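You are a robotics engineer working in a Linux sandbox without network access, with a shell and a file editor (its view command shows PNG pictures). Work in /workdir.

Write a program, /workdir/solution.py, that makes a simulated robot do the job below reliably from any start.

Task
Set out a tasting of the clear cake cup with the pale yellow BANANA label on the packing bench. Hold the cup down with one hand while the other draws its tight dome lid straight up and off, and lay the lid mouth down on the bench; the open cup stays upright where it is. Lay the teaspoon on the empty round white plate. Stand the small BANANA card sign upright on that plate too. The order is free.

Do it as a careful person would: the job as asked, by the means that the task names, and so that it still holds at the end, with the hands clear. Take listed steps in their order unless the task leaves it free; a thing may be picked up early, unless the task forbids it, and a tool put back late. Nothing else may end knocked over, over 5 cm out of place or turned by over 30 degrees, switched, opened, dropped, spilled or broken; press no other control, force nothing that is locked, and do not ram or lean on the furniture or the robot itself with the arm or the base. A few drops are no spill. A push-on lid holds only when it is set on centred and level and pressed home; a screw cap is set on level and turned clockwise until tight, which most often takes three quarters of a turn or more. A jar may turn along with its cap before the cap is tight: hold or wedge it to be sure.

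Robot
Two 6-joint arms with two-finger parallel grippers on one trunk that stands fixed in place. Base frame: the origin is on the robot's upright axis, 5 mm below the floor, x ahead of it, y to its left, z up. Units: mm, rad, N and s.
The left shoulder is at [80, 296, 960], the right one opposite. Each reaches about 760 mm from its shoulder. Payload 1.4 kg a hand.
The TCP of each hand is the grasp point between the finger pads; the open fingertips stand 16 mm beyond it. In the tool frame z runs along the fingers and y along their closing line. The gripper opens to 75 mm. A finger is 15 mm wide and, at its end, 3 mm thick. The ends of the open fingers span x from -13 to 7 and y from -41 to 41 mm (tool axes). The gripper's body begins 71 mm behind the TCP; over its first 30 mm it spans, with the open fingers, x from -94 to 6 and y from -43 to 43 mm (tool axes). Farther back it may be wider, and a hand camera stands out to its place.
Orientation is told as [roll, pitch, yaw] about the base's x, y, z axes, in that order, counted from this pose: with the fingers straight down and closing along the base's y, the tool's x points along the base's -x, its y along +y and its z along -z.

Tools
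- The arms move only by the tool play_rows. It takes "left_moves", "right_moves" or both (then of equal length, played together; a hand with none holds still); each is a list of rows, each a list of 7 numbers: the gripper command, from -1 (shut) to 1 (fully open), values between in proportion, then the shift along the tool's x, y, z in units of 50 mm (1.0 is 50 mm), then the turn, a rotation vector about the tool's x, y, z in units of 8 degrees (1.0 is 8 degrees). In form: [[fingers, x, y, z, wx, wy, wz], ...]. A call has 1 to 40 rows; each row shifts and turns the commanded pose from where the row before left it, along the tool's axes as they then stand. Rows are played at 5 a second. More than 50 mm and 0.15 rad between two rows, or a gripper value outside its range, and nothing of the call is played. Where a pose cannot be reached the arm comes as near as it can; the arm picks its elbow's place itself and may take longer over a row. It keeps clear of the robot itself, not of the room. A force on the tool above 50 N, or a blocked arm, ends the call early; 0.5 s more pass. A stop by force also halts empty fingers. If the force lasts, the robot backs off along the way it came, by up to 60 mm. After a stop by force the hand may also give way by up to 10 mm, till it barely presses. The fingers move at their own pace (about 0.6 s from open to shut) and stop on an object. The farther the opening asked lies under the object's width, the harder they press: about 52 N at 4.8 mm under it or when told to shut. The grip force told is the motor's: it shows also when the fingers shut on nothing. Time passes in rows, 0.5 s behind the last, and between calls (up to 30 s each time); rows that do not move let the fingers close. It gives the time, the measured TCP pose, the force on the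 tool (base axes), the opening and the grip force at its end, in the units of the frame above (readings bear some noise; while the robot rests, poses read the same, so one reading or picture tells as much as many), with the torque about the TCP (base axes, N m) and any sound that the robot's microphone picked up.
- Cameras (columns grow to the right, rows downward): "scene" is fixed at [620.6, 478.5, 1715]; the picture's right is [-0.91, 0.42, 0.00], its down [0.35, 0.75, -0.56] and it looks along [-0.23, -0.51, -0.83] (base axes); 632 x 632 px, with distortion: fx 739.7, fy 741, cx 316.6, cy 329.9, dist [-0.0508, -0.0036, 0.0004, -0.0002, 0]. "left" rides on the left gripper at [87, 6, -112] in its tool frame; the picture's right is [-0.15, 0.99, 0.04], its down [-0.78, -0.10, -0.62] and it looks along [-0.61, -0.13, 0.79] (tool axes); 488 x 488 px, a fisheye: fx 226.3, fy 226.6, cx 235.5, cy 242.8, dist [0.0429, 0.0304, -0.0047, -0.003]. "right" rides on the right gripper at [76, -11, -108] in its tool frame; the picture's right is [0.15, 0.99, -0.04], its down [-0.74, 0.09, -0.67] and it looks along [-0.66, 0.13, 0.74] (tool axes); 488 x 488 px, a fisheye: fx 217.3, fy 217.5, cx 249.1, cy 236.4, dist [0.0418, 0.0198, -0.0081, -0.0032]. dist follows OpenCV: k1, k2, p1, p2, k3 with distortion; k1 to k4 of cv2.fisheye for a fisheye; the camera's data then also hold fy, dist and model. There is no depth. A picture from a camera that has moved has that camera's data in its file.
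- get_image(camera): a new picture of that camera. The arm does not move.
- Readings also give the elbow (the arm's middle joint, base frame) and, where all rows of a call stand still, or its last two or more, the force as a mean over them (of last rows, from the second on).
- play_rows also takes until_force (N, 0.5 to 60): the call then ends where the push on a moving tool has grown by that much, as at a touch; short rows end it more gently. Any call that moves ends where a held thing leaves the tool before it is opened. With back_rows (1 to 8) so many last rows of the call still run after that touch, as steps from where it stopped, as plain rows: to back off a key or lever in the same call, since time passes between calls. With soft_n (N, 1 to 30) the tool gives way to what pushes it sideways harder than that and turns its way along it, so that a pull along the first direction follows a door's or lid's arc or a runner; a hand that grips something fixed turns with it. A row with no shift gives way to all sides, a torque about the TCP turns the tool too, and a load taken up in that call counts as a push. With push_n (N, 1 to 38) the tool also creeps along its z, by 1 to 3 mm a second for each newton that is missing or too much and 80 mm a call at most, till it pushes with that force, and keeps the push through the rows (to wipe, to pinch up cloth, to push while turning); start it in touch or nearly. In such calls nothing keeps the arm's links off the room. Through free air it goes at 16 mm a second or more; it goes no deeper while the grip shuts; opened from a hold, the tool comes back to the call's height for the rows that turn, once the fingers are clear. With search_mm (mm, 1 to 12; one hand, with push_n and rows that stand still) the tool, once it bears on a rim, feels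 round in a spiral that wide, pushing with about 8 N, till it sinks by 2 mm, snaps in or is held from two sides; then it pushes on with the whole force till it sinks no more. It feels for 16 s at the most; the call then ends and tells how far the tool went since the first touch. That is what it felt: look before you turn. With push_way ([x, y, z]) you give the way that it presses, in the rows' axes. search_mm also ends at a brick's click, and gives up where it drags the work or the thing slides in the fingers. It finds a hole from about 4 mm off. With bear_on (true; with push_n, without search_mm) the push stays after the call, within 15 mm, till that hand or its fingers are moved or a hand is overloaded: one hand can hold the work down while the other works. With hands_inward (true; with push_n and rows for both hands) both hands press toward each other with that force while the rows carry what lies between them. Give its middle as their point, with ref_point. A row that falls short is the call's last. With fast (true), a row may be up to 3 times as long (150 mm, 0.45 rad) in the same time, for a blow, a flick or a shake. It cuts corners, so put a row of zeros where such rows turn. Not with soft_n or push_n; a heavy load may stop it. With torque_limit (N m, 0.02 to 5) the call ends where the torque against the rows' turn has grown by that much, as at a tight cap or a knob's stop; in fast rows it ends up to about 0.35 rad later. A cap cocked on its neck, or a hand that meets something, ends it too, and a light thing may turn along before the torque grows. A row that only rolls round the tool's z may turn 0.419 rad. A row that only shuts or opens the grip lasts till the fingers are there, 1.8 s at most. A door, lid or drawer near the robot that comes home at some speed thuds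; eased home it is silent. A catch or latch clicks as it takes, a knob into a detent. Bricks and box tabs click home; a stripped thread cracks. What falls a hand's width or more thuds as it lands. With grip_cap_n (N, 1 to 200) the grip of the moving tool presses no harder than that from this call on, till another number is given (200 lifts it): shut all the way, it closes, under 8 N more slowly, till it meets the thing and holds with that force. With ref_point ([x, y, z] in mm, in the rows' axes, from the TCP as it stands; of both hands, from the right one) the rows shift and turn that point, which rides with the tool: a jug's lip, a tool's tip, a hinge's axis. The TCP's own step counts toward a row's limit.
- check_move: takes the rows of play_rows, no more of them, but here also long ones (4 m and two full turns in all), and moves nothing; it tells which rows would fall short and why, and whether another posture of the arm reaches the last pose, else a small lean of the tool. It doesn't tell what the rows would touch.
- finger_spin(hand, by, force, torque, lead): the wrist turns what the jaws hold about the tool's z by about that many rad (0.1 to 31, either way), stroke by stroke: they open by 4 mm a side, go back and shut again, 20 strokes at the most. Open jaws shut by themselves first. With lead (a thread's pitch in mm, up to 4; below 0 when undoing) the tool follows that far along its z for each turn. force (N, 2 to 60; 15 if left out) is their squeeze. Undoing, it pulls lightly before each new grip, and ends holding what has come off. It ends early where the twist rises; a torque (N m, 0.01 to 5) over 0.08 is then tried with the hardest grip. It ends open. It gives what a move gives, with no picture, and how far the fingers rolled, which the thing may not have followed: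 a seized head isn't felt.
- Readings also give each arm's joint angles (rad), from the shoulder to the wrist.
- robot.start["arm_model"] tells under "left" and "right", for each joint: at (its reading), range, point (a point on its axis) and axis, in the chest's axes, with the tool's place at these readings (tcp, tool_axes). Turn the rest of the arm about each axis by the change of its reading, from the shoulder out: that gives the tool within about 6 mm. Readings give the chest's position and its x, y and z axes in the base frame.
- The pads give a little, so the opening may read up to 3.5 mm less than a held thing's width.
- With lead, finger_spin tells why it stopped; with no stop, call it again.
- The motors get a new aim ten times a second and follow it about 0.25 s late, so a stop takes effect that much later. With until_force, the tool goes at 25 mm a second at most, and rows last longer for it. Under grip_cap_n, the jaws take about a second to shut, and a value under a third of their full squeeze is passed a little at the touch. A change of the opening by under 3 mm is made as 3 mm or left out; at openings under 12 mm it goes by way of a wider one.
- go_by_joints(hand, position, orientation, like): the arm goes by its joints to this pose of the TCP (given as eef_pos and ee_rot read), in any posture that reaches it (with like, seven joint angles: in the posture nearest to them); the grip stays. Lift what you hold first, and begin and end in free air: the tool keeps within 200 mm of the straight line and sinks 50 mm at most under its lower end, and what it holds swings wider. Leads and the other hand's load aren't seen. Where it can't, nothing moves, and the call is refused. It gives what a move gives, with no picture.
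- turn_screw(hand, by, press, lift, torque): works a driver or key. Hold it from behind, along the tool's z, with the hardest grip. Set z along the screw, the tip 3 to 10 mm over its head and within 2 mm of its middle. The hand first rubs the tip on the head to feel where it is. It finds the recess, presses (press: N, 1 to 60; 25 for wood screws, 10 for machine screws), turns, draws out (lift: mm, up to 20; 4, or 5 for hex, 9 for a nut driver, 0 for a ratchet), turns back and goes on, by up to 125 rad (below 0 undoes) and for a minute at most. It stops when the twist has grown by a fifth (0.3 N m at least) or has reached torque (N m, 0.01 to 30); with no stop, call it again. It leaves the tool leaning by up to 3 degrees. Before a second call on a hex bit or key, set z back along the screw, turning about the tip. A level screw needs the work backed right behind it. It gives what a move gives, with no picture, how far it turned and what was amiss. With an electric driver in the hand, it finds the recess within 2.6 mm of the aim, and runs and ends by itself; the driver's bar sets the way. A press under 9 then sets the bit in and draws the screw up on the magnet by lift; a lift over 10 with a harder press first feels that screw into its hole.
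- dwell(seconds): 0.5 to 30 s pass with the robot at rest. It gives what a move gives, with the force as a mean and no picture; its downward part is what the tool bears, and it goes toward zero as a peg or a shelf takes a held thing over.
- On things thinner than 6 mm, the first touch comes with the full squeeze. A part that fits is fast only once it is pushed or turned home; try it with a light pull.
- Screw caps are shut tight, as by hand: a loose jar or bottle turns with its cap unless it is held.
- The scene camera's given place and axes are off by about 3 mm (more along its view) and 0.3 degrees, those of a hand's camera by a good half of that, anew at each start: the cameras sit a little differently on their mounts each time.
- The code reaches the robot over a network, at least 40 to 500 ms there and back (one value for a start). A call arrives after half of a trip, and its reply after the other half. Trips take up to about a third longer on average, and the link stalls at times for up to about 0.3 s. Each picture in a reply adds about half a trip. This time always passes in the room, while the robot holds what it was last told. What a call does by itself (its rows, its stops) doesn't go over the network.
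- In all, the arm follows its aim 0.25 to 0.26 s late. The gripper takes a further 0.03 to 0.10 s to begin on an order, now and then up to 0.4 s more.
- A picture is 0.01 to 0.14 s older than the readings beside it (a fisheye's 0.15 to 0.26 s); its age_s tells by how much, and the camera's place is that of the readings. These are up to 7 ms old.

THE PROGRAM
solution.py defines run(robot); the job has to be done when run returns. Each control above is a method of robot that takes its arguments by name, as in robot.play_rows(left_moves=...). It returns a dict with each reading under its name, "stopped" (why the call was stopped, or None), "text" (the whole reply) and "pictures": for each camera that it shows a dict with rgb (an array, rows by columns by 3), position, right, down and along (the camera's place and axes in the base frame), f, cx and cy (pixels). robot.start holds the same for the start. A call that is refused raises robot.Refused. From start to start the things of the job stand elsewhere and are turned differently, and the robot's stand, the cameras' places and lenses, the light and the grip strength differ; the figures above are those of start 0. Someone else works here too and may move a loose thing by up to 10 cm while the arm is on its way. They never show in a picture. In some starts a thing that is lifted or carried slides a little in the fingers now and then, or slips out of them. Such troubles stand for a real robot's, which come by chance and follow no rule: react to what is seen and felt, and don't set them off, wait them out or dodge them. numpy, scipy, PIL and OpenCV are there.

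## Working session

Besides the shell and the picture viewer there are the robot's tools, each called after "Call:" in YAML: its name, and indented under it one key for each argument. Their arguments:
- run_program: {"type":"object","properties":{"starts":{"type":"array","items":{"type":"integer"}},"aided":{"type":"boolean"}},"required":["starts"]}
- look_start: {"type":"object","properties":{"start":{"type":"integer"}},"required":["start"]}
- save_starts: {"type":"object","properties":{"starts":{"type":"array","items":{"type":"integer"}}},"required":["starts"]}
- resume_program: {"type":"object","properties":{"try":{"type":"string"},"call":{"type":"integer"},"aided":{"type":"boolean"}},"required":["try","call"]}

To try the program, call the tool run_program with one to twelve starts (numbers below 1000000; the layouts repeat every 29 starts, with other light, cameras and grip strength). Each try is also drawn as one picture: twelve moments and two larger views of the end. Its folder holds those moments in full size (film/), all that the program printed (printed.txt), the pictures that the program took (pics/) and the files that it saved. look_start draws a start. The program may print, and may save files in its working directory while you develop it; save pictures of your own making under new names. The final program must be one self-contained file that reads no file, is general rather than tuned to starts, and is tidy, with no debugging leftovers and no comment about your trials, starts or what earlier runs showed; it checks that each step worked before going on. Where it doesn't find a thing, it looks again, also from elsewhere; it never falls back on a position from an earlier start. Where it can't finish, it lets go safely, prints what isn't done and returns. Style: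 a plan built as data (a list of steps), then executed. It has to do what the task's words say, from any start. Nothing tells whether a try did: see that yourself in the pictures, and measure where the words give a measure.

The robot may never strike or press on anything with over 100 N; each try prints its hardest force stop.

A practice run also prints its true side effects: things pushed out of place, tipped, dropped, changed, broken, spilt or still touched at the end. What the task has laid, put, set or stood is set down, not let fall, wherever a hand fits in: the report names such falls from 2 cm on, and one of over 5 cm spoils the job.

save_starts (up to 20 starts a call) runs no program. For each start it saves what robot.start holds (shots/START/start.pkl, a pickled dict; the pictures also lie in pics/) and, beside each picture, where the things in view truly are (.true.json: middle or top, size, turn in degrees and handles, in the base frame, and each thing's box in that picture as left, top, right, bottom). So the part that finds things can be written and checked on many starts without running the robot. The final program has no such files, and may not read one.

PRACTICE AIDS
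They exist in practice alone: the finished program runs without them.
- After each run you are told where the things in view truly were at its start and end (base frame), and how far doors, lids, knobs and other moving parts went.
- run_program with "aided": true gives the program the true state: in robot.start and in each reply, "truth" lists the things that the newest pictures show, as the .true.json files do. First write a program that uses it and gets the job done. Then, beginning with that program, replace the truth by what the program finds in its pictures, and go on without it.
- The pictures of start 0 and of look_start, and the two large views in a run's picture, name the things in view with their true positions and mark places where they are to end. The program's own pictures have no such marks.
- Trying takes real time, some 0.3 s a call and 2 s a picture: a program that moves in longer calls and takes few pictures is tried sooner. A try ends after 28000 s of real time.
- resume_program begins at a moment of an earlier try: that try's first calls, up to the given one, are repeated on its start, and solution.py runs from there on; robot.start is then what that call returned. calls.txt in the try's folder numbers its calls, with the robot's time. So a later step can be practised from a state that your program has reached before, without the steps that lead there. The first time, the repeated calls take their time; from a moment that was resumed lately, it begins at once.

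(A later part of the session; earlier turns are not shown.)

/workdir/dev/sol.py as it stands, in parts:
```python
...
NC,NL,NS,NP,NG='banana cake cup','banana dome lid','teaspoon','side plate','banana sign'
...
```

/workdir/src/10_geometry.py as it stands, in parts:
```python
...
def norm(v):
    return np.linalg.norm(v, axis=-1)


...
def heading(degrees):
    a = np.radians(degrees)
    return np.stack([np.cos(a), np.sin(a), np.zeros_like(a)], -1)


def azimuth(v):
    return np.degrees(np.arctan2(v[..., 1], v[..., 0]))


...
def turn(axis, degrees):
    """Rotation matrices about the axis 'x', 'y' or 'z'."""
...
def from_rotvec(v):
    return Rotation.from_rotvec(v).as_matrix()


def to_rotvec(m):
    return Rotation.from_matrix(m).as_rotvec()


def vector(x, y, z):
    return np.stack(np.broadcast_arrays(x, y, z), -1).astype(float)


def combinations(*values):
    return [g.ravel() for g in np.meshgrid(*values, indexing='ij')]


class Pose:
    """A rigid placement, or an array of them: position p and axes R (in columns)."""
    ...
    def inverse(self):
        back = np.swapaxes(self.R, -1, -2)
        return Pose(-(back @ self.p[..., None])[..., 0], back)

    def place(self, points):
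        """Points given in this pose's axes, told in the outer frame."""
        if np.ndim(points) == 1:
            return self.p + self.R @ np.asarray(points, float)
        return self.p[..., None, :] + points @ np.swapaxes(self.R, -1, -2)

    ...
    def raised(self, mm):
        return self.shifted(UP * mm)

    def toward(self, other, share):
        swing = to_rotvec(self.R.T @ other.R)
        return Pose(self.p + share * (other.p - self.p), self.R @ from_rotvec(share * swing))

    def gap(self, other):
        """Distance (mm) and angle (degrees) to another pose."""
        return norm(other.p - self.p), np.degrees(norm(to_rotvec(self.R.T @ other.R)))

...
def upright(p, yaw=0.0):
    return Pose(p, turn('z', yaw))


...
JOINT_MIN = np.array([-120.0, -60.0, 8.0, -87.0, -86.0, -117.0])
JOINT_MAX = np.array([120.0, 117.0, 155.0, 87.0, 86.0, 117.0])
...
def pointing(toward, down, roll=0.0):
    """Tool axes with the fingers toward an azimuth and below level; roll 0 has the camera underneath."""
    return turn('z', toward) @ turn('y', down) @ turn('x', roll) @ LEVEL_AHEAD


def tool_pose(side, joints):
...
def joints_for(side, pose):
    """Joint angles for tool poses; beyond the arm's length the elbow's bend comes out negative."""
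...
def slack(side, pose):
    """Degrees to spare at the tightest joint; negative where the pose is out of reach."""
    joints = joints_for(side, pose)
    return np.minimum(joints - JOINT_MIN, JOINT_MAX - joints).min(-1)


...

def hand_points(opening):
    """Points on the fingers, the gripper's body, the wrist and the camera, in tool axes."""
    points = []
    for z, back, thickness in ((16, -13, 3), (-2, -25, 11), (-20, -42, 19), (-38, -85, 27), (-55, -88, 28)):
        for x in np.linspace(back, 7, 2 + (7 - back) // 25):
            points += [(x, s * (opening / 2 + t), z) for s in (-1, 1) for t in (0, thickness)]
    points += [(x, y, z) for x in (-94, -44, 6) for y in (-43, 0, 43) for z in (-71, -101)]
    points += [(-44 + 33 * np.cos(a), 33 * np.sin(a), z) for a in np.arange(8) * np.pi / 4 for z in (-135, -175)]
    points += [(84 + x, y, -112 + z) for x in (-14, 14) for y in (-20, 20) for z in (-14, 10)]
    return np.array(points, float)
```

```bash
cd /workdir/dev && cat sol.py truth.py mont.py show.py lib0.py vis0.py e7.py
```

```text
import glob,sys,pickle,time,json
sys.path.insert(0,'/workdir/dev')
for _f in sorted(glob.glob('/workdir/src/[0-9]*.py')): exec(compile(open(_f).read(),_f,'exec'))
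from truth import T as TR,S as ST
from mont import mont
np.set_printoptions(precision=1, suppress=True, linewidth=200)
NC,NL,NS,NP,NG='banana cake cup','banana dome lid','teaspoon','side plate','banana sign'
def tpose(t,n):
    x=t[n]; return upright(np.r_[x['centre'][:2],x['foot_top_z'][0]+(.5 if n==NC else 0)],x['yaw']-(90 if n in(NC,NL) else 0))
import json,pickle
def T(s):
    t={}
    for c in ('left','right','scene'):
        for x in json.load(open(f'/workdir/shots/{s}/pics/000_{c}.true.json'))['things']: t[x['name']]=x
    return t
def S(s): return pickle.load(open(f'/workdir/shots/{s}/start.pkl','rb'))
import sys,cv2,numpy as np
def mont(ims,cols,out,scale=1.0,labels=None):
    ims=[cv2.resize(i,None,fx=scale,fy=scale,interpolation=cv2.INTER_AREA if scale<1 else cv2.INTER_CUBIC) for i in ims]
    h=max(i.shape[0] for i in ims);w=max(i.shape[1] for i in ims)
    rows=(len(ims)+cols-1)//cols
    M=np.zeros((rows*h,cols*w,3),np.uint8)
    for k,i in enumerate(ims):
        r,c=divmod(k,cols);M[r*h:r*h+i.shape[0],c*w:c*w+i.shape[1]]=i
        if labels is not None: cv2.putText(M,str(labels[k]),(c*w+4,r*h+18),0,0.6,(0,0,255),2)
    cv2.imwrite(out,M)
import sys,glob
sys.path.insert(0,'/workdir/dev')
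from mont import *
def last(): return sorted(glob.glob('/workdir/runs/*'))[-1]
if __name__=='__main__':
    pat=sys.argv[1] if len(sys.argv)>1 else '*'
    cols=int(sys.argv[2]) if len(sys.argv)>2 else 3
    sc=float(sys.argv[3]) if len(sys.argv)>3 else 1
    fs=[f for f in sorted(glob.glob(last()+f'/pics/{pat}.png')) if '/000_' not in f]
    ims=[cv2.imread(f) for f in fs]
    if len(sys.argv)>4:
        x0,y0,x1,y1=map(int,sys.argv[4].split(',')); ims=[i[y0:y1,x0:x1] for i in ims]
    mont(ims,cols,'/workdir/dev/z.png',sc,[f.split('/')[-1][:-4] for f in fs])
import numpy as np, cv2, pickle, time
from scipy.spatial.transform import Rotation as Rot
np.set_printoptions(precision=1, suppress=True, linewidth=200)
R0=np.diag([-1.,1.,-1.]); UP=np.array([0,0,1.])
def unit(v): v=np.asarray(v,float); return v/np.linalg.norm(v)
def rpy2R(r): return Rot.from_euler('xyz',r).as_matrix()@R0
def R2rpy(R): return Rot.from_matrix(R@R0).as_euler('xyz')
def rotv(v): return Rot.from_rotvec(v).as_matrix()
def logR(R): return Rot.from_matrix(R).as_rotvec()
def toolR(az,down,roll=0):
    """fingers point toward azimuth az, `down` degrees below level; roll about the fingers (0: camera underneath)"""
    az,down,roll=np.radians([az,down,roll])
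    return rotv(UP*az)@rotv([0,down-np.pi/2,0])@R0@rotv(UP*roll)
class Kin:
    def __init__(s,m,chest):
        s.at=np.array(m['at']); s.rng=np.array(m['range']); s.pt=np.array(m['point'])+chest; s.ax=np.array(m['axis'])
        s.p0=np.array(m['tcp'])+chest; s.R0=Rot.from_matrix(np.array(m['tool_axes']).T).as_matrix()
    def fk(s,q,full=False):
        R=np.eye(3);t=np.zeros(3);P=[];A=[]
        for i in range(7):
            P.append(R@s.pt[i]+t);A.append(R@s.ax[i])
            if i==2: continue
            Q=rotv(unit(s.ax[i])*(q[i]-s.at[i]))
            t=t+R@(s.pt[i]-Q@s.pt[i]);R=R@Q
        p=R@s.p0+t
        if full:
            J=np.array([np.r_[np.cross(a,p-o),a] for a,o in zip(A,P)]).T
            return p,R@s.R0,J,np.array(P)
        return p,R@s.R0
    def ik(s,p,R,q=None):
        q=np.array(s.at if q is None else q,float)
        for it in range(100):
            pp,RR,J,_=s.fk(q,True)
            e=np.r_[p-pp,200*logR(R@RR.T)];J=J.copy();J[3:]*=200
            if np.linalg.norm(e)<0.02:break
            d=np.linalg.solve(J.T@J+20*np.eye(7),J.T@e)
            d*=min(1,0.3/np.abs(d).max())
            q=np.clip(q+d,s.rng[:,0],s.rng[:,1]); q[3]=max(q[3],0.26)
        return q,np.linalg.norm(e)
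class Bot:
    def __init__(s,robot):
        s.r=robot; s.last=robot.start; s.log=[]
        s.cmd={h:s.pose(h) for h in ('left','right')}
        s.grip={h:robot.start[h+'_width'] for h in ('left','right')}
        s.truth={}
        s.take(robot.start)
    def take(s,d):
        if 'left_eef_pos' in d: s.last=d
        for t in d.get('truth',[]) if isinstance(d.get('truth',[]),list) else d['truth'].get('things',[]): s.truth[t['name']]=t
        return d
    def pose(s,h): return np.array(s.last[h+'_eef_pos']),rpy2R(s.last[h+'_ee_rot'])
    def rows(s,h,p,R,n):
        p0,Ra=s.cmd[h]; w=logR(Ra.T@R)/n; out=[]
        g=float(np.clip(s.grip[h]/37.5-1,-1,1))
        for i in range(n):
            d=(Ra@rotv(w*i)).T@(p-p0)/n
            out.append([g,*map(float,d/50),*map(float,np.degrees(w)/8)])
        return out
    def move(s,h,p=None,R=None,grip=None,step=35,rstep=0.12,hold=0,say=True,**kw):
        p0,Ra=s.cmd[h]
        p=p0 if p is None else np.array(p,float); R=Ra if R is None else R
        if grip is not None: s.grip[h]=grip
        n=max(1,int(np.ceil(max(np.linalg.norm(p-p0)/step,np.linalg.norm(logR(Ra.T@R))/rstep))))
        n=min(n,40-hold)
        rows=s.rows(h,p,R,n); rows+= [[rows[0][0],0,0,0,0,0,0]]*hold
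        d=s.take(s.r.play_rows(**{h+'_moves':rows},**kw))
        s.cmd[h]=(p,R)
        if d['stopped'] and 'now the measured' in d['stopped']: s.cmd[h]=s.pose(h)
        if say: s.say(h,d)
        return d
    def say(s,h,d):
        p,R=s.cmd[h]; pm,Rm=s.pose(h)
        print(f"t{d['time']:.1f} {h} cmd{p} err{pm-p} rerr{np.degrees(logR(Rm@R.T))} F{d[h+'_wrist_force']} w{d[h+'_width']} g{d[h+'_grip_force']}",d['stopped'] or '')
    def pic(s,c,tag=''):
        d=s.take(s.r.get_image(camera=c))
        s.log.append((tag,c,d,s.last if 'pictures' not in s.last else {k:v for k,v in s.last.items() if k!='pictures'}))
        return d['pictures'][c]
    def tell(s,*names):
        for n in names:
            t=s.truth[n]; print('    ',n,t['centre'],'yaw',t['yaw'],'tilt',t['tilt'],t['foot_top_z'])
    def save(s): pickle.dump(s.log,open('log.pkl','wb'))
CUP,LID='banana cake cup','banana dome lid'
class Cam:
    def __init__(s,d):
        s.p=np.array(d['position'],float); s.R=Rot.from_matrix(np.array([d['right'],d['down'],d['along']]).T).as_matrix()
        s.K=np.array([[d['f'],0,d['cx']],[0,d.get('fy',d['f']),d['cy']],[0,0,1.]]); s.D=np.array(d.get('dist',np.zeros(5)),float)
        s.fish=d.get('model')=='fisheye'; s.rgb=d.get('rgb')
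    def proj(s,P):
        P=np.asarray(P,float); X=(P-s.p)@s.R; k=s.D
        if s.fish:
            r=np.hypot(X[...,0],X[...,1])+1e-9; t=np.arctan2(r,X[...,2]); t2=np.minimum(t*t,1.9)
            td=t*(1+t2*(k[0]+t2*(k[1]+t2*(k[2]+t2*k[3])))); x=X[...,0]/r*td; y=X[...,1]/r*td
        else:
            a=X[...,0]/X[...,2]; b=X[...,1]/X[...,2]; r2=a*a+b*b; m=1+r2*(k[0]+r2*(k[1]+r2*k[4]))
            x=a*m+2*k[2]*a*b+k[3]*(r2+2*a*a); y=b*m+k[2]*(r2+2*b*b)+2*k[3]*a*b
        return np.stack([x*s.K[0,0]+s.K[0,2],y*s.K[1,1]+s.K[1,2]],-1)
    def ray(s,uv):
        uv=np.asarray(uv,float); q=uv.reshape(-1,1,2)
        n=(cv2.fisheye.undistortPoints(q,s.K,s.D) if s.fish else cv2.undistortPoints(q,s.K,s.D)).reshape(-1,2)
        v=np.c_[n,np.ones(len(n))]@s.R.T; v/=np.linalg.norm(v,axis=1)[:,None]
        return v.reshape(uv.shape[:-1]+(3,))
def U(az): return np.array([np.cos(np.radians(az)),np.sin(np.radians(az)),0])
def ortho(cam,z,x0=330,x1=830,y0=-200,y1=520,res=1.5,img=None):
    X,Y=np.meshgrid(np.arange(x1,x0,-res),np.arange(y1,y0,-res),indexing='ij')
    uv=cam.proj(np.dstack([X,Y,X*0+z])).astype(np.float32)
    return cv2.remap(cam.rgb if img is None else img,uv[...,0],uv[...,1],cv2.INTER_LINEAR)
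def sample(img,uv):
    uv=np.asarray(uv,np.float32); sh=uv.shape[:-1]; q=uv.reshape(-1,sh[-1],2)
    return cv2.remap(img,q[...,0],q[...,1],cv2.INTER_LINEAR,borderMode=cv2.BORDER_REPLICATE).reshape(sh+img.shape[2:])
def layers(cam):
    if not hasattr(cam,'lay'):
        f=np.log(cv2.GaussianBlur(cam.rgb.astype(np.float32),(0,0),0.7)+12)
        cam.lay=dict(blue=f[...,2].copy(),warm=f[...,0]-f[...,2],green=f[...,1].copy(),yellow=2*f[...,1]-1.5*f[...,2])
    return cam.lay
def lathe(profile,n=72):
    a=np.arange(n)*2*np.pi/n
    return np.concatenate([np.c_[r*np.cos(a),r*np.sin(a),np.full(n,z)] for r,z in profile])
def along(P,step):
    s=np.r_[0,np.cumsum(np.linalg.norm(np.diff(P,axis=0),axis=1))]; t=np.arange(step/2,s[-1],step)
    at=lambda t:np.stack([np.interp(t,s,P[:,k]) for k in range(3)],1)
    return at(t),at(t+step/3)-at(t-step/3)
def flat(P,eye):
    z=unit(-eye+[0,0,30]); x=unit(np.cross([0.01,0.02,1],z)); y=np.cross(z,x); D=P-eye
    return (1000*np.c_[D@x,D@y]/(D@z)[:,None]).astype(np.float32)
def outline(P,eye,step):
    i=cv2.convexHull(flat(P,eye),returnPoints=False)[:,0]
    return along(P[np.r_[i,i[0]]],step)
def outside(e,P,eye,margin=8):
    hull=cv2.convexHull(flat(P,eye)); k=np.array([cv2.pointPolygonTest(hull,(float(a),float(b)),True)<-margin for a,b in flat(e[0],eye)])
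    return e[0][k],e[1][k]
G=dict(fr=54.,f0=54.8,f1=59.8,c0=46.5,c1=49.8,tr=28.,tz=92.4,lw=7.4,k0=37.6,k1=39.8,k2=40,k3=37.5,k4=30.6,l0=94.8,l1=88.,l2=43.5,l3=48.,l4=50.7)
def cup_edges(eye,G=G):
    fl=lathe([(G['fr'],G['f0']),(G['fr'],G['f1']-1),(G['fr']-1,G['f1'])])
    E=[(*outline(fl,eye,4),'blue','step',.05,1.)]
    E.append((*outside(outline(lathe([(G['c0']-2,0),(G['c0'],2),(G['c1'],56)]),eye,4),fl,eye),'blue','step',.05,1.))
    E.append((*outline(lathe([(G['k0'],4),(G['k1'],12),(G['k2'],35),(G['k3'],50),(G['k4'],60),(22,64)]),eye,4),'warm','step',.15,.6))
    t=lathe([(G['tr'],G['tz'])]); E.append((*along(np.r_[t,t[:1]],4),'blue','ridge',.04,.6))
    pr=np.array([(17,G['l0']),(27,G['l0']),(36,G['l1']),(G['l2'],80),(G['l3'],71),(G['l4'],63)])
    for sg in (1,-1):
        P,T=along(np.c_[pr[:,0],np.full(6,sg*G['lw']),pr[:,1]],2.5)
        face=np.sum(np.cross(T,[0,1,0])/np.linalg.norm(T,axis=1)[:,None]*(eye-P),1)/np.linalg.norm(eye-P,axis=1)
        k=np.abs(face)>.2
        E.append((P[k],(sg*T*np.sign(face)[:,None])[k],'yellow','step',.15,1.))
    return E
def fit(cam,edges,p,R,sig,rounds=(1,.3,.12),view_err=0.06):
    """sig: sigma for shift (3) and turn (3) in base axes"""
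    lay=layers(cam); rng=np.random.default_rng(0); p=np.array(p,float); tot=np.zeros(6)
    d=p-cam.p; A=np.r_[np.array([np.cross(e,d) for e in np.eye(3)]).T,np.eye(3)]*view_err
    C0=np.diag(np.square(sig))+A@A.T; W=np.linalg.inv(C0)
    for scale in rounds:
        E=edges(R.T@(cam.p-p)); Js=[];PK=[];ST=[];info=[]
        for P,T,ch,kind,c0,w in E:
            if len(P)==0: continue
            X=P@R.T; uv=cam.proj(p+X); t=cam.proj(p+X+T@R.T*.1)-uv; t/=np.linalg.norm(t,axis=1)[:,None]+1e-9
            n=np.c_[t[:,1],-t[:,0]]
            g=np.stack([np.sum((cam.proj(p+X+e*.1)-uv)*n,1)*10 for e in np.eye(3)],1); Js.append(np.c_[g,np.cross(X,g)]); info.append((uv,n,ch,kind,c0,w))
        J=np.concatenate(Js); L=int(np.clip(2.5*scale*np.median(np.sqrt(np.sum(J@C0*J,1))),5,60)); s=np.arange(-L-3,L+3.1,.5)
        resp=[]
        for uv,n,ch,kind,c0,w in info:
            tt=np.c_[-n[:,1],n[:,0]]
            v=np.mean([sample(lay[ch],uv[:,None]+k*tt[:,None]+s[None,:,None]*n[:,None]) for k in (-1.3,0,1.3)],0)
            e=v[:,3:-7]-v[:,7:-3] if kind=='step' else v[:,5:-5]-np.maximum(v[:,:-10],v[:,10:])
            pk=(e[:,1:-1]>=e[:,:-2])&(e[:,1:-1]>e[:,2:])&(e[:,1:-1]>0)
            x=e[:,1:-1]/c0; resp.append(w*pk*x*x/(1+x*x))
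        resp=np.concatenate(resp).astype(np.float32); N=resp.shape[1]; idx=np.arange(len(J))[None]*N
        mu=np.zeros(6); C=C0*scale**2
        for it in range(14):
            blur=max(0.7,0.35*np.median(np.sqrt(np.sum(J@C*J,1))))*2
            F=resp.copy()
            for k in range(1,min(int(2.5*blur)+1,N)):
                a=np.exp(-.5*(k/blur)**2); np.maximum(F[:,k:],resp[:,:-k]*a,out=F[:,k:]); np.maximum(F[:,:-k],resp[:,k:]*a,out=F[:,:-k])
            F[:,0]=F[:,-1]=0; F=F.ravel()
            D=mu+rng.standard_normal((500,6))@np.linalg.cholesky(C).T; D[0]=mu
            x=np.clip((D@J.T+L)*2,0,N-1.001); i=x.astype(int); fr=x-i; V=F[idx+i]*(1-fr)+F[idx+i+1]*fr
            sc=V.sum(1)-.5*np.sum((D+tot)@W*(D+tot),1)
            el=D[np.argsort(-sc)[:50]]; dd=el-(el.mean(0)*.6+mu*.4); C=dd.T@dd/len(el)+C*.05; mu=el.mean(0)
        p=p+mu[:3]; R=rotv(mu[3:])@R; tot+=mu
    cuts=np.cumsum([len(i[0]) for i in info])[:-1]
    return p,R,np.array([v.mean()/i[5] for v,i in zip(np.split(V[0],cuts),info)])
def draw(cam,edges,p,R,S=3,size=450):
    im=cv2.resize(cam.rgb[...,::-1],None,fx=S,fy=S,interpolation=cv2.INTER_CUBIC); A=[]
    for e in edges(R.T@(cam.p-p)):
        for u in (cam.proj(p+e[0]@R.T)+.5)*S: cv2.circle(im,(int(u[0]),int(u[1])),1,(0,0,255),-1); A.append(u)
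    A=np.array(A); c=(A.max(0)+A.min(0))/2; r=int(np.ptp(A,axis=0).max()*1.2)
    return cv2.resize(cv2.getRectSubPix(im,(r,r),tuple(c)),(size,size),interpolation=cv2.INTER_AREA)
def truecup(t): return np.r_[t['centre'][:2],t['foot_top_z'][0]+.5],rotv(UP*np.radians(t['yaw']-90))
def fitcup(cam,p,R): return fit(cam,cup_edges,p,R,[7,7,7,.03,.03,.1],view_err=.04)
def see(b,h,say=True):
    cam=Cam(b.pic(h)); p,R,q=fitcup(cam,*truecup(b.truth[CUP])); pm,Rm=b.pose(h); y=R.T@Rm[:,1]; z=R.T@Rm[:,2]; x=R.T@Rm[:,0]
    az=np.arctan2(z[1],z[0]); 
    if h=='left': az=np.arctan2(y[1],y[0])+np.pi/2*np.sign(x[2])
    rel=rotv(-UP*az)@R.T@(pm-p); t=b.truth[CUP]
    if say: print(f"  {h} tcp{rel} az{np.degrees(az):.1f} pitch{np.degrees(np.arcsin(-z[2])):.1f} roll{np.degrees(np.arcsin((y if h=='left' else x)[2])):.1f} q{(q*100).astype(int)} true{t['centre']} {t['yaw']} {t['tilt']}")
    return p,R
def goto(b,h,p,R,step=10,n=2,**kw):
    off=getattr(b,'off',{}); b.off=off
    b.move(h,p+off.get(h,0),R,step=step,say=False,**kw)
    for i in range(n):
        e=p-b.pose(h)[0]
        if np.linalg.norm(e)<1.5: break
        b.move(h,b.cmd[h][0]+0.7*e,say=False)
def quiet(b,h,tag=''):
    d=b.last; print(f"  {tag} t{d['time']:.1f} z{d[h+'_eef_pos'][2]} Fz{d[h+'_wrist_force'][2]} w{d[h+'_width']} g{d[h+'_grip_force']}",(d['stopped'] or '')[:60])
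def both(b,T,n):
    rows={h+'_moves':b.rows(h,*T[h],n) for h in T}
    d=b.take(b.r.play_rows(**rows))
    for h in T: b.cmd[h]=T[h]
    if d['stopped']:
        print(d['stopped'])
        if 'now the measured' in d['stopped']:
            for h in T: b.cmd[h]=b.pose(h)
    return d
def run(robot):
    b=Bot(robot)
    K={h:Kin(robot.start['arm_model'][h],np.array(robot.start['chest position'])) for h in ('left','right')}
    for h in ('right','left'): b.move(h,b.cmd[h][0]+[0,0,130],say=False)
    c,Rc=truecup(b.truth[CUP])
    az=-61;u=U(az);Rl=toolR(az,48,180)
    b.move(h,c-u*110+UP*110,toolR(az,60,-90),say=False)
    b.move(h,c-u*110+UP*110,Rl,say=False)
    A=126
    c,Rc=see(b,h,False)
    for dist in (62,50,44,41):
        goto(b,h,c+Rc@(-U(A)*dist+UP*42),Rc@toolR(A,45,180)); c,Rc=see(b,h,dist<42)
    for cap in (4,30):
        b.move(h,grip=0,grip_cap_n=cap,say=False); quiet(b,h,cap)
    h='right'
    c,Rc=truecup(b.truth[CUP])
    ar=np.degrees(np.arctan2(c[1]+300,c[0]-60)); v=U(ar); Rr=toolR(ar,2,90)
    b.move('right',c-v*166+UP*165,Rr,grip=22,say=False)
    b.move('right',c-v*100+UP*90,say=False)
    A=ar-(b.truth[CUP]['yaw']-90)
    c,Rc=see(b,h,False)
    for dist in (85,75,66,62):
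        goto(b,h,c+Rc@(-U(A)*dist+UP*58.5-U(A+90)*-3),Rc@toolR(A,1,90)); c,Rc=see(b,h,dist<70)
    for cap in (5,200):
        b.move(h,grip=0,grip_cap_n=cap,say=False); quiet(b,h,cap)
    see(b,h)
    C=np.diag(1/np.array([80,80,1e9,80,12,12,12])/1000)
    base={h:b.cmd[h] for h in K}
    J={h:K[h].fk(b.last[h+'_joint angles'],True)[2] for h in K}
    D=[]
    for P in np.arange(2,21,1.5):
        T={}
        for h,sg in (('left',-1),('right',1)):
            d=J[h]@C@J[h].T@[0,0,sg*P,0,0,0]
            T[h]=(base[h][0]+d[:3],rotv(d[3:])@base[h][1])
        d=both(b,T,3)
        for h in K:
            q,_=K[h].ik(*b.cmd[h],b.last[h+'_joint angles']); D.append((h,q,b.last))
            quiet(b,h,f'{P} {h}')
        see(b,'right')
        if np.linalg.norm(np.subtract(b.truth[CUP]['centre'],b.truth[LID]['centre']))>52 or d['stopped']:break
    b.tell(CUP,LID); print([(k,v) for k,v in d.items() if k not in robot.start])
    b.pic('left');b.pic('scene')
    b.save(); pickle.dump(D,open('D.pkl','wb'))
```

View /workdir/start0/pics/000_scene.png

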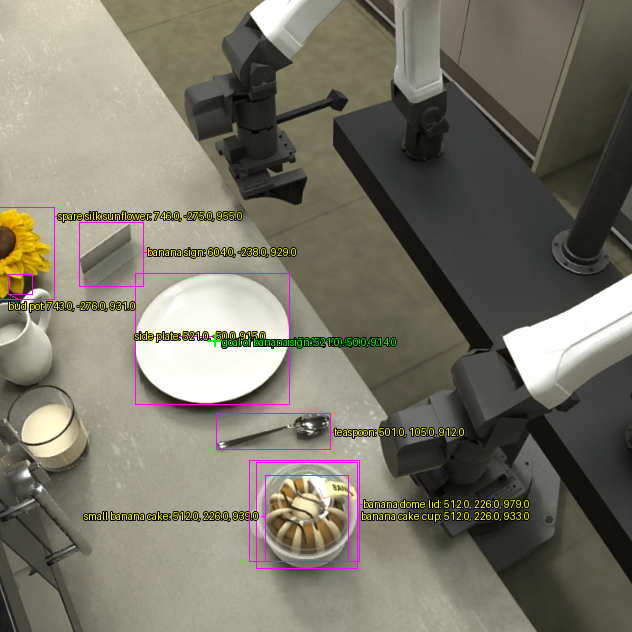

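View /workdir/dev/m0.png

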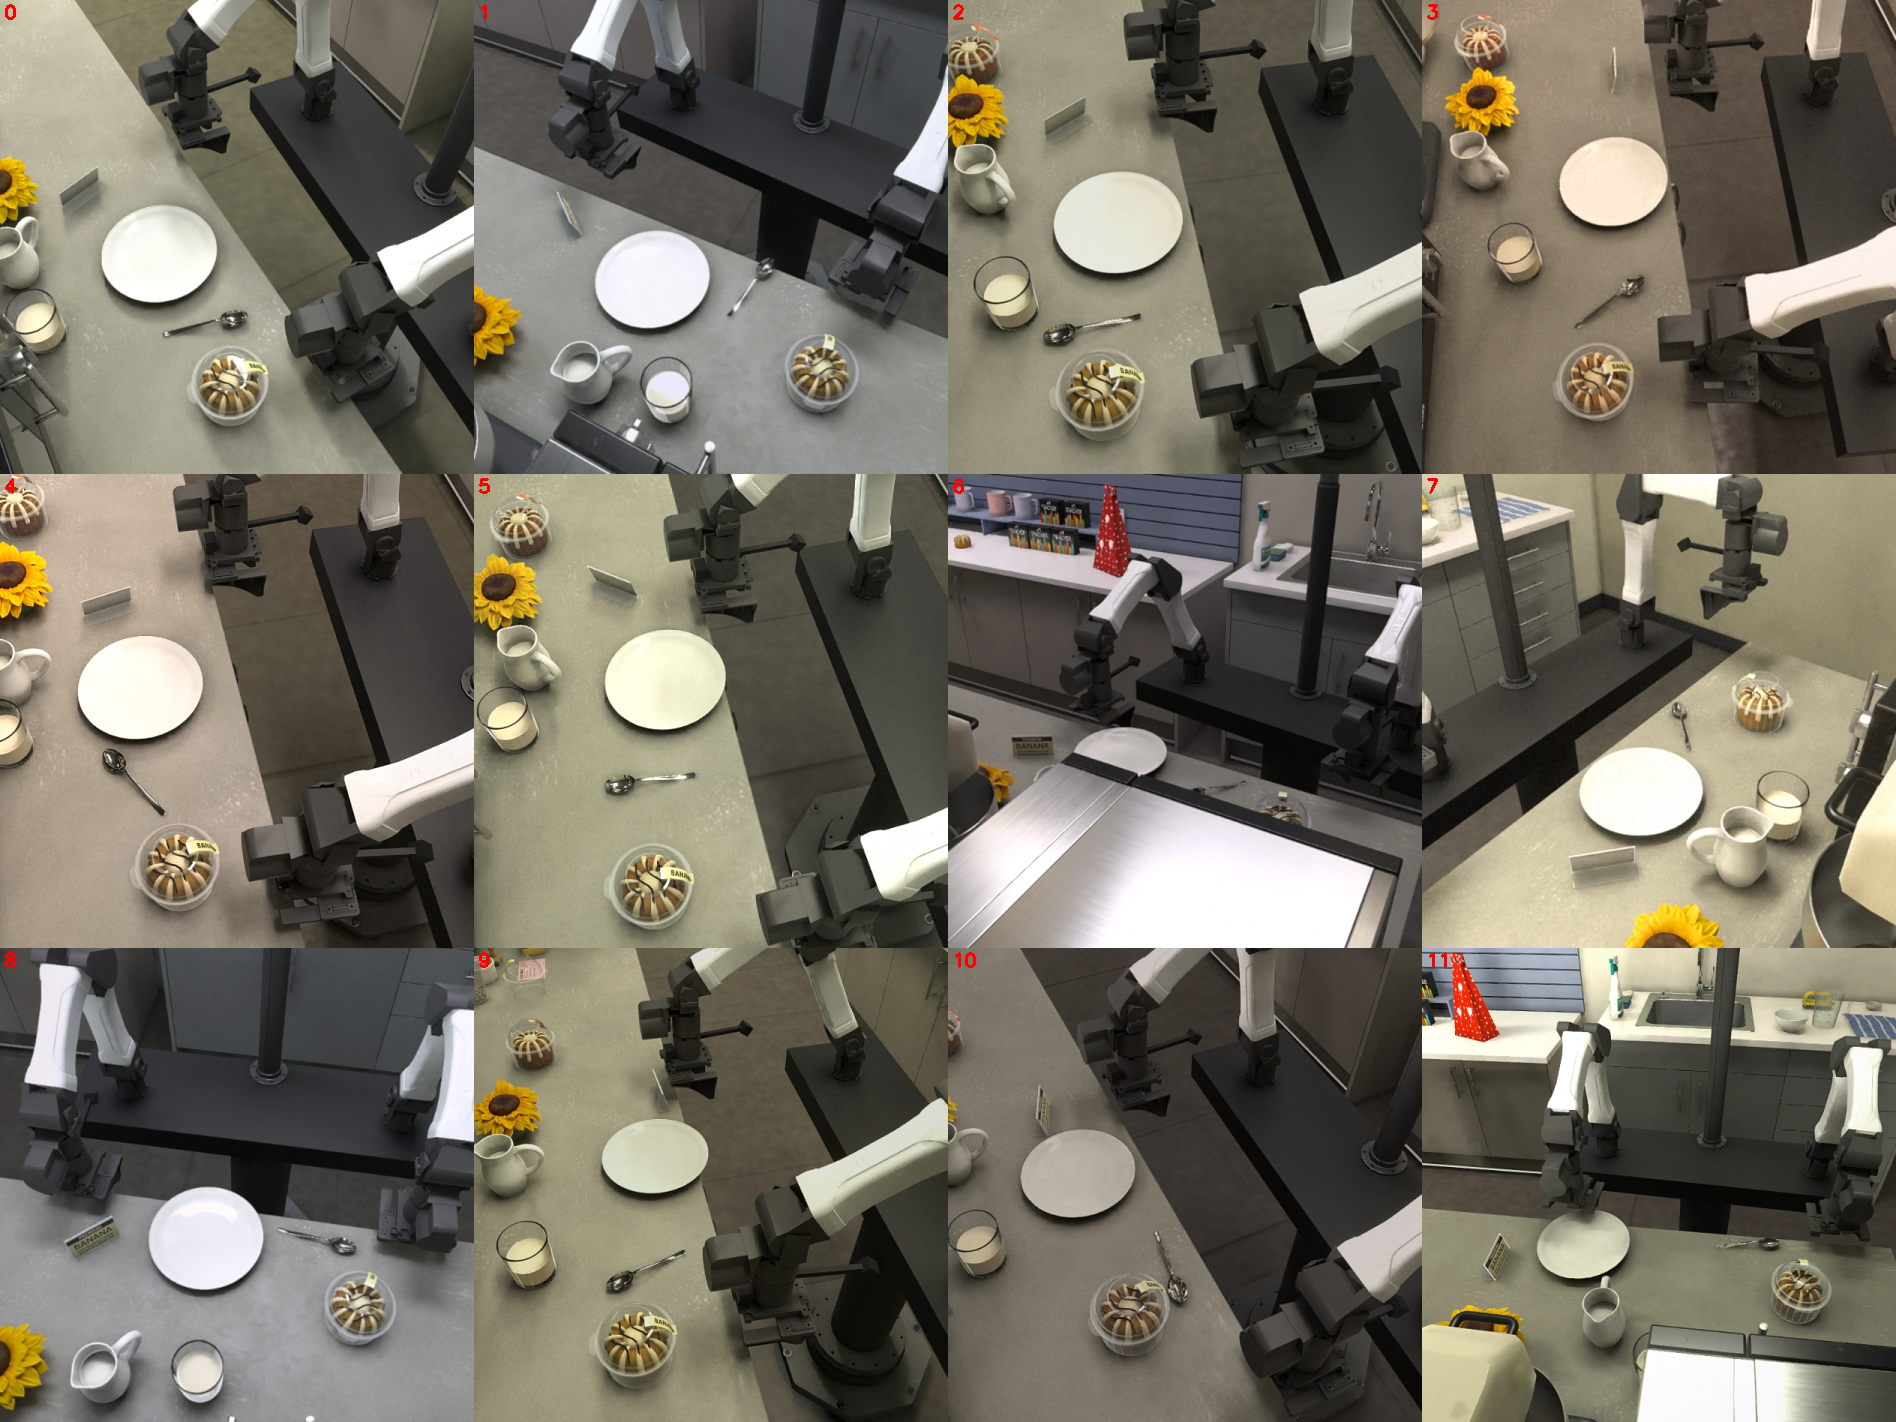

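```bash
cd /workdir && cat dev/a8.py && python3 - <<'E'
exec(open('/workdir/dev/sol.py').read())
for s in range(29):
    t=TR(s); st=ST(s)
    f=lambda n: ('%4d %4d %4d'%(*t[n]['centre'][:2],t[n]['yaw'])) if n in t else '   -    -    -'
    print('%2d'%s,'cup',f(NC),'| sp',f(NS),'| pl',f(NP),'| sg',f(NG),'| z',t[NP]['foot_top_z'][0] if NP in t else '-', np.array(st['pictures']['scene']['position']).astype(int))
print(list(TR(0).keys()))
E
```

```text
from sol import *
d=ST(7)
for h in ('left','right'):
    P=Pose(d[h+'_eef_pos'],Rotation.from_euler('xyz',d[h+'_ee_rot']).as_matrix()@np.diag([-1,1,-1])); q=joints_for(h,P); print(q,np.degrees(d[h+'_joint angles']),tool_pose(h,q).gap(P))
az,dn,ta=combinations(np.arange(18,360,36),[40,45,50,55],np.arange(-25,26,5))
G=Pose(R=turn('z',az))@Pose((-30,0,33),turn('x',ta)@pointing(0,dn,180))@Pose((-7,0,-16))
low=G.place(hand_points(75))[...,2].min(1)
for s in range(29):
    c=tpose(TR(s),NC); sl=slack('left',c@G); ar=azimuth(c.p-SHOULDER['right']); o=[]
    for a in np.unique(az):
        k=np.where((az==a)&(sl>2)&(low>2))[0]
        if len(k):
            i=k[np.argmin(np.abs(ta[k])+.1*np.abs(dn[k]-45))]; th=wrap(ar-(c.yaw+a))
            if th>0:o.append(f'th{th:.0f}:tau{ta[i]},dn{dn[i]}')
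    print(s,int(norm((c.p-SHOULDER['right'])[:2])),' '.join(o))
 0 cup  512  226  -97 | sp  501  105  168 | pl  521  -50   94 | sg  604 -238   22 | z 905.0 [ 620  478 1715]
 1 cup  551  293  -76 | sp  458  120  176 | pl  537  -34   12 | sg  515 -254 -121 | z 905.0 [ 879  322 1702]
 2 cup  551  234  -87 | sp  553  118    5 | pl  495  -54   11 | sg  556 -291   32 | z 891.0 [ 503  554 1673]
 3 cup  537  323  -76 | sp  521  182 -145 | pl  511  -54   92 | sg  503 -332   92 | z 909.0 [ 434  526 1740]
 4 cup  518  263  -79 | sp  569  113  -56 | pl  543  -49  102 | sg  584 -225   15 | z 910.0 [ 490  533 1749]
 5 cup  563  204  -98 | sp  539   33   -4 | pl  484 -140   91 | sg  544 -360  -40 | z 901.0 [ 518  458 1768]
 6 cup  592  240  -69 | sp  525   67  -30 | pl  549 -160   89 | sg  641 -328  128 | z 906.0 [1369  580 1655]
 7 cup  511  146  -79 | sp  409   35  135 | pl  460 -155   89 | sg  514 -306 -132 | z 910.0 [ 851 -619 1535]
 8 cup  532  207 -109 | sp  402  137   81 | pl  433  -55    9 | sg  465 -252  133 | z 908.0 [ 839   62 1740]
 9 cup  628  318  -91 | sp  597  178   19 | pl  547  -65   74 | sg  514 -249  -85 | z 899.0 [ 600  667 1620]
10 cup  530  148  -81 | sp  442   79   84 | pl  515 -150  -45 | sg  538 -318 -108 | z 901.0 [ 628  510 1694]
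11 cup  547  204  -87 | sp  413  108  101 | pl  475 -241 -102 | sg  550 -412 -176 | z 902.0 [1082   26 1612]
12 cup  556  232  -80 | sp  531   78  152 | pl  443  -65   60 | sg  351 -303 -129 | z 902.0 [ 945   79 1736]
13 cup  560  272 -111 | sp  461  116   17 | pl  473  -97   -9 | sg  446 -258  129 | z 896.0 [ 891  232 1756]
14 cup  626  349 -108 | sp  573  223 -176 | pl  591   19   95 | sg  554 -268 -118 | z 903.0 [ 781  723 1796]
15 cup  560  266  -67 | sp  619  184    7 | pl  548 -105  100 | sg  449 -288  -49 | z 910.0 [ 156  373 1769]
16 cup  644  302  -88 | sp  549  245  136 | pl  630  -79    0 | sg  619 -272  159 | z 904.0 [ 744  445 1759]
17 cup  495  225  -92 | sp  493   90   16 | pl  490  -83    6 | sg  516 -277    9 | z 903.0 [ 787  728 2067]
18 cup  567  274 -103 | sp  525  103  -50 | pl  530  -65   76 | sg  555 -336 -175 | z 909.0 [ 117  606 2043]
19 cup  605  212  -89 | sp  467   59   66 | pl  562  -91   86 | sg  478 -302 -152 | z 904.0 [ 830  389 1710]
20 cup  561  320 -103 | sp  582  103 -165 | pl  468  -44   95 | sg  410 -278   48 | z 897.0 [ 800 -730 1556]
21 cup  526  153  -84 | sp  449   46  -19 | pl  506 -169  -86 | sg  524 -355   58 | z 908.0 [  91 -588 1670]
22 cup  524  137  -78 | sp  431  -20 -139 | pl  469 -172   98 | sg  451 -317  -11 | z 906.0 [ 790 -614 1617]
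23 cup  510  287  -90 | sp  513  144  143 | pl  492  -77  121 | sg  523 -272  163 | z 899.0 [ 777 -610 1501]
24 cup  609  214 -106 | sp  503  142  -69 | pl  556 -138  -18 | sg  536 -321 -175 | z 894.0 [ 808  388 1701]
25 cup  655  243  -87 | sp  633   58 -144 | pl  578 -101  174 | sg  549 -284   -5 | z 903.0 [ 777  558 1625]
26 cup  541  259  -74 | sp  560  127 -140 | pl  530  -89 -169 | sg  508 -244  120 | z 903.0 [ 511  657 1616]
27 cup  523  143  -94 | sp  477  -24  163 | pl  504 -177   85 | sg  521 -389   35 | z 904.0 [ 296  438 1783]
28 cup  577  120 -113 | sp  559  -34  -20 | pl  510 -245   11 | sg  449 -462   12 | z 891.0 [ 629  498 1711]
['banana cake cup', 'teaspoon', 'side plate', 'banana sign', 'small banana cake', 'banana dome lid', 'left bench cupboard door', 'right bench cupboard door', 'spare silk sunflower', 'bud pot']
```

```bash
cd /workdir && cat > src/20_camera.py <<'E'


# ---------------------------------------------------------------- pictures

def blur(image, sigma):
    return cv2.GaussianBlur(image.astype(np.float32), (0, 0), sigma)


def disc(radius):
    size = 2 * int(round(radius)) + 1
    return cv2.getStructuringElement(cv2.MORPH_ELLIPSE, (size, size))


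def sample(image, pixels):
    shape = pixels.shape[:-1]
    at = pixels.astype(np.float32).reshape(-1, shape[-1], 2)
    values = cv2.remap(image, at[..., 0], at[..., 1], cv2.INTER_LINEAR, borderMode=cv2.BORDER_REPLICATE)
    return values.reshape(shape + image.shape[2:])


class View:
    """One picture, its camera's geometry, and the layers in which things are sought."""

    def __init__(self, picture):
        self.rgb = np.asarray(picture['rgb'])
        axes = np.array([picture['right'], picture['down'], picture['along']]).T
        self.camera = Pose(picture['position'], Rotation.from_matrix(axes).as_matrix())
        self.focal = np.array([picture['f'], picture.get('fy', picture['f'])])
        self.centre = np.array([picture['cx'], picture['cy']])
        self.lens = np.array(picture.get('dist', np.zeros(5)))
        self.fisheye = picture.get('model') == 'fisheye'
        red, green, blue = cv2.split(np.log(blur(self.rgb, 0.7) + 12))
        self.layers = {'light': (red + green + blue) / 3, 'blue': blue, 'warm': red - blue,
                       'yellow': 2 * green - 1.5 * blue, 'red': red - green}
        self.unhidden = np.zeros(red.shape, np.float32)
        self.unhidden[3:-3, 3:-3] = 1

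    def pixels(self, points):
        seen = (points - self.camera.p) @ self.camera.R
        k = self.lens
        if self.fisheye:
            radius = norm(seen[..., :2]) + 1e-9
            angle = np.arctan2(radius, seen[..., 2])
            stretch = np.polyval([k[3], k[2], k[1], k[0], 1], np.minimum(angle ** 2, 1.9))
            flat = seen[..., :2] * (angle * stretch / radius)[..., None]
        else:
            flat = seen[..., :2] / np.maximum(seen[..., 2:], 1)
            square = np.minimum(np.sum(flat ** 2, -1, keepdims=True), 1.5)
            skew = np.array([k[3], k[2]])
            flat = flat * (np.polyval([k[4], k[1], k[0], 1], square) + 2 * (flat @ skew)[..., None]) + square * skew
        return flat * self.focal + self.centre

    def at(self, image, points):
        return sample(image, self.pixels(points))

    def outline(self, points):
        return cv2.convexHull(np.clip(self.pixels(points), -3000, 3000).round().astype(np.int32))

    def hide(self, points, margin=3):
        """Marks the part of the picture that a convex body covers."""
        hull = self.outline(points)
        cv2.fillConvexPoly(self.unhidden, hull, 0)
        cv2.polylines(self.unhidden, [hull], True, 0, 2 * margin + 1)
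E
cat > src/50_arms.py <<'E'


# ---------------------------------------------------------------- moving the arms

FULL_OPENING = 75.0
FULL_SQUEEZE = 200.0
ROWS_PER_CALL = 40


class Setback(Exception):
    """A step did not go as it should."""


class Body:
    """The robot with its newest readings."""

    def __init__(self, robot):
        self.robot = robot
        self.readings = robot.start
        self.left, self.right = self.arms = Arm(self, 'left'), Arm(self, 'right')

    def play(self, paths, **options):
        """Plays equally long lists of commanded poses, one for each arm that moves."""
        moves = {f'{arm.side}_moves': arm.rows(path) for arm, path in paths.items()}
        try:
            self.readings = self.robot.play_rows(**moves, **options)
        except self.robot.Refused as refusal:
            raise Setback(f'a move was refused: {refusal}') from refusal
        stopped = self.readings['stopped']
        for arm, path in paths.items():
            fell_short = any(key.startswith(f'{arm.side} hand out of reach') for key in self.readings)
            arm.command = arm.pose if stopped or fell_short else path[-1]
        if stopped:
            raise Setback(f'a move was stopped: {stopped}')

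    def view(self, camera):
        return View(self.robot.get_image(camera=camera)['pictures'][camera])


class Arm:
    def __init__(self, body, side):
        self.body, self.side = body, side
        self.command = self.pose
        self.opening = self.width

    def reading(self, name):
        return self.body.readings[f'{self.side}_{name}']

    @property
    def pose(self):
        axes = Rotation.from_euler('xyz', self.reading('ee_rot')).as_matrix() @ np.diag([-1, 1, -1])
        return Pose(self.reading('eef_pos'), axes)

    @property
    def width(self):
        return self.reading('width')

    def view(self):
        view = self.body.view(self.side)
        for part in hand_parts(self.width)[:3]:
            view.hide(self.pose.place(part))
        return view

    def rows(self, path):
        fingers = float(np.clip(2 * self.opening / FULL_OPENING - 1, -1, 1))
        steps = [before.inverse() @ after for before, after in zip([self.command] + path, path)]
        return [[fingers, *(step.p / 50).tolist(), *(np.degrees(to_rotvec(step.R)) / 8).tolist()] for step in steps]

    def follow(self, way, pace):
        """Moves the commanded pose through the given ones, by at most `pace` mm a row."""
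        way = [self.command] + way
        gaps = np.array([a.gap(b) for a, b in zip(way, way[1:])])
        marks = np.r_[0, np.cumsum(np.maximum(gaps[:, 0] / pace, gaps[:, 1] / min(7.5, pace / 2)) + 1e-6)]
        stops = np.interp(np.linspace(0, marks[-1], int(np.ceil(marks[-1])) + 1)[1:], marks, np.arange(len(way)))
        legs = np.minimum(stops.astype(int), len(way) - 2)
        path = [way[leg].toward(way[leg + 1], stop - leg) for leg, stop in zip(legs, stops)]
        for first in range(0, len(path), ROWS_PER_CALL):
            self.body.play({self: path[first:first + ROWS_PER_CALL]})

    def reach(self, target, pace=10.0, within=1.0, tries=5):
        """Goes straight to a pose and takes out the joints' lag, till the readings show it there."""
        for attempt in range(tries):
            distance, angle = self.pose.gap(target)
            if distance < within and angle < within:
                break
            share = 1.0 if attempt == 0 else 0.8
            swing = from_rotvec(share * to_rotvec(target.R @ self.pose.R.T))
            self.follow([Pose(self.command.p + share * (target.p - self.pose.p), swing @ self.command.R)], pace)

    def travel(self, target, floor, pace=35.0):
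        """Swings to a pose by the joints, raised at the shoulder so that the hand passes above `floor`."""
        ends = [np.clip(joints_for(self.side, pose), JOINT_MIN, JOINT_MAX) for pose in (self.command, target)]
        joints = np.linspace(*ends, 25)
        lifts = np.arange(40.0)[:, None] * np.array([0, -1, 0, 0, 0, 0])
        lowest = tool_pose(self.side, joints[:, None] + lifts).place(hand_points(self.width))[..., 2].min(-1)
        joints = joints + lifts[np.argmax(lowest >= floor, 1)]
        joints = np.r_[np.linspace(ends[0], joints[0], 6), joints, np.linspace(joints[-1], ends[1], 6)]
        self.follow([tool_pose(self.side, q) for q in joints], pace)

    def grip(self, opening, squeeze=FULL_SQUEEZE):
        self.opening = opening
        self.body.play({self: [self.command] * 2}, grip_cap_n=squeeze)
E
python3 - <<'E'
p='/workdir/src/10_geometry.py'
s=open(p).read()
i=s.index('def hand_points')
s=s[:i]+'''def hand_parts(opening):
    """Points on the two fingers, the gripper's body, the wrist and the camera, in tool axes."""
    sections = (16, -13, 3), (-2, -25, 11), (-20, -42, 19), (-38, -85, 27), (-55, -88, 28)
    finger = np.array([(x, opening / 2 + y, z) for z, back, thickness in sections
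                       for x in np.linspace(back, 7, 2 + (7 - back) // 25) for y in (0, thickness)])
    body = vector(*combinations((-94, -44, 6), (-43, 0, 43), (-71, -101)))
    around, back = combinations(np.arange(0, 360, 45), (-135, -175))
    wrist = vector(-44, 0, back) + 33 * heading(around)
    camera = vector(*combinations((70, 98), (-20, 20), (-126, -102)))
    return [finger, finger * (1, -1, 1), body, wrist, camera]


def hand_points(opening):
    return np.concatenate(hand_parts(opening))
'''
open(p,'w').write(s)
E
cat > dev/dbg.py <<'E'


# ---- DEV ONLY
import pickle, time
np.set_printoptions(precision=1, suppress=True, linewidth=200)
NC,NL,NS,NP,NG='banana cake cup','banana dome lid','teaspoon','side plate','banana sign'
class Spy:
    def __init__(s, robot):
        s.r=robot; s.start=robot.start; s.Refused=robot.Refused; s.log=[]; s.truth={}; s.tag=''; s.n=0; s.moves=[]
        s.take(robot.start)
    def take(s,d):
        if 'left_eef_pos' in d: s.last={k:v for k,v in d.items() if k not in('pictures','arm_model')}
        for t in d.get('truth',[]): s.truth[t['name']]=t
        return d
    def play_rows(s,**k):
        s.n+=1; d=s.take(s.r.play_rows(**k)); s.moves.append((k,s.last))
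        extra=[(k,v) for k,v in d.items() if k not in s.start and k not in('stopped','truth') and 'mean' not in k]
        if d['stopped'] or extra: print('   !',s.n,d['stopped'],extra)
        return d
    def get_image(s,camera):
        s.n+=1; d=s.take(s.r.get_image(camera=camera)); s.log.append(dict(tag=s.tag,n=s.n,cam=camera,pic=d['pictures'][camera],read=s.last,truth=dict(s.truth))); return d
    def pose(s,n):
        x=s.truth[n]; return upright(np.r_[x['centre'][:2],x['foot_top_z'][0]+(.5 if n==NC else 0)],x['yaw']-(90 if n in(NC,NL) else 0))
    def tell(s,*names):
        return ' | '.join(f"{n.split()[-1]} {s.truth[n]['centre']} y{s.truth[n]['yaw']} t{s.truth[n]['tilt']}" for n in names if n in s.truth)
    def save(s): pickle.dump(s.log,open('log.pkl','wb')); pickle.dump(s.moves,open('moves.pkl','wb'))
E
cat > dev/mk.sh <<'E'
#!/bin/bash
# usage: mk.sh [experiment.py]
cd /workdir
if [ -n "$1" ]; then cat src/[0-9]*.py dev/dbg.py dev/$1 > solution.py; else cat src/[0-9]*.py > solution.py; fi
python3 -m py_compile solution.py && wc -l solution.py
E
chmod +x dev/mk.sh
python3 - <<'E'
exec(open('/workdir/dev/sol.py').read())
# lookout candidates
for side,sg in (('left',1),('right',-1)):
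  for p,az,dn in (((380,330,1130),-25,60),((380,330,1160),-25,55),((360,380,1140),-30,60),((400,400,1130),-35,60),((350,420,1130),-35,55)):
    P=Pose(np.array(p)*(1,sg,1),pointing(az*sg,dn,0)); print(side,p,az,dn,joints_for(side,P),slack(side,P),P.place((84,0,-110)))
E
```

```text
left (380, 330, 1130) -25 60 [ 10.    4.8  51.6  84.6 -16.6  31.2] 2.4368092192362525 [ 264.2  384.  1183.3]
left (380, 330, 1160) -25 55 [ 11.7   5.   44.7  87.2 -20.   31.4] -0.16588742625123132 [ 260.5  385.7 1201.9]
left (360, 380, 1140) -30 60 [ 21.4   7.8  44.6  94.1 -23.   47.4] -7.076270724053174 [ 249.4  443.9 1193.3]
left (400, 400, 1130) -35 60 [ 22.5  20.   31.1  98.  -25.   53.7] -10.95407582862667 [ 295.4  473.3 1183.3]
left (350, 420, 1130) -35 55 [ 32.5   8.4  47.4  95.4 -32.   63.2] -8.447975585487569 [ 242.   495.7 1171.9]
right (380, 330, 1130) -25 60 [-10.    4.8  51.6  84.6  16.6 -31.2] 2.4368092192362525 [ 264.2 -384.  1183.3]
right (380, 330, 1160) -25 55 [-11.7   5.   44.7  87.2  20.  -31.4] -0.16588742625123132 [ 260.5 -385.7 1201.9]
right (360, 380, 1140) -30 60 [-21.4   7.8  44.6  94.1  23.  -47.4] -7.076270724053174 [ 249.4 -443.9 1193.3]
right (400, 400, 1130) -35 60 [-22.5  20.   31.1  98.   25.  -53.7] -10.95407582862667 [ 295.4 -473.3 1183.3]
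right (350, 420, 1130) -35 55 [-32.5   8.4  47.4  95.4  32.  -63.2] -8.447975585487569 [ 242.  -495.7 1171.9]
```

```bash
cd /workdir && cat > dev/f1.py <<'E'
def lookout(side):
    s=1 if side=='left' else -1
    return Pose((380,330*s,1130),pointing(-20*s,57))
def begin(robot):
    spy=Spy(robot); b=Body(spy)
    for a in b.arms:
        if a.pose.p[2]<1000: a.follow([a.command.raised(1010-a.pose.p[2])],35)
    for a in b.arms: a.travel(lookout(a.side),1020)
    return spy,b
def run(robot):
    spy,b=begin(robot)
    spy.tag='survey'; b.view('scene'); b.left.view(); b.right.view()
    bench=spy.truth[NP]['foot_top_z'][0]
    az,dn,ta=combinations([0,180],np.arange(45,136,5),np.arange(-45,46,5))
    G=Pose(R=turn('z',az)@turn('x',ta)@pointing(0,dn))
    for arm,name,h in ((b.left,NS,16),(b.right,NG,45)):
        P=spy.pose(name).raised(h)@G; Q=P@Pose((0,0,-45))
        ok=(slack(arm.side,P)>3)&(slack(arm.side,Q)>3)
        i=np.argmin(np.abs(ta)*2+np.abs(dn-90)+1000*~ok); print(name,ok[i],az[i],dn[i],ta[i])
        arm.opening=40; arm.travel(Q[i],bench+110); n=spy.n; arm.reach(Q[i]); print(spy.n-n,arm.pose.gap(Q[i]))
        spy.tag=name; arm.view()
        c=spy.pose(NP).p; a=azimuth(c-SHOULDER[arm.side])
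        D=np.arange(80,20,-5); T=Pose(c+UP*70-heading(a)*30,pointing(a,D)); i=np.argmax(slack(arm.side,T)>3); print('plate',D[i],slack(arm.side,T)[i])
        if slack(arm.side,T)[i]>0:
            arm.travel(T[i],bench+110); spy.tag=NP; arm.view()
        arm.travel(lookout(arm.side),bench+110)
    spy.save()
E
dev/mk.sh f1.py
```

```text
405 solution.py
```

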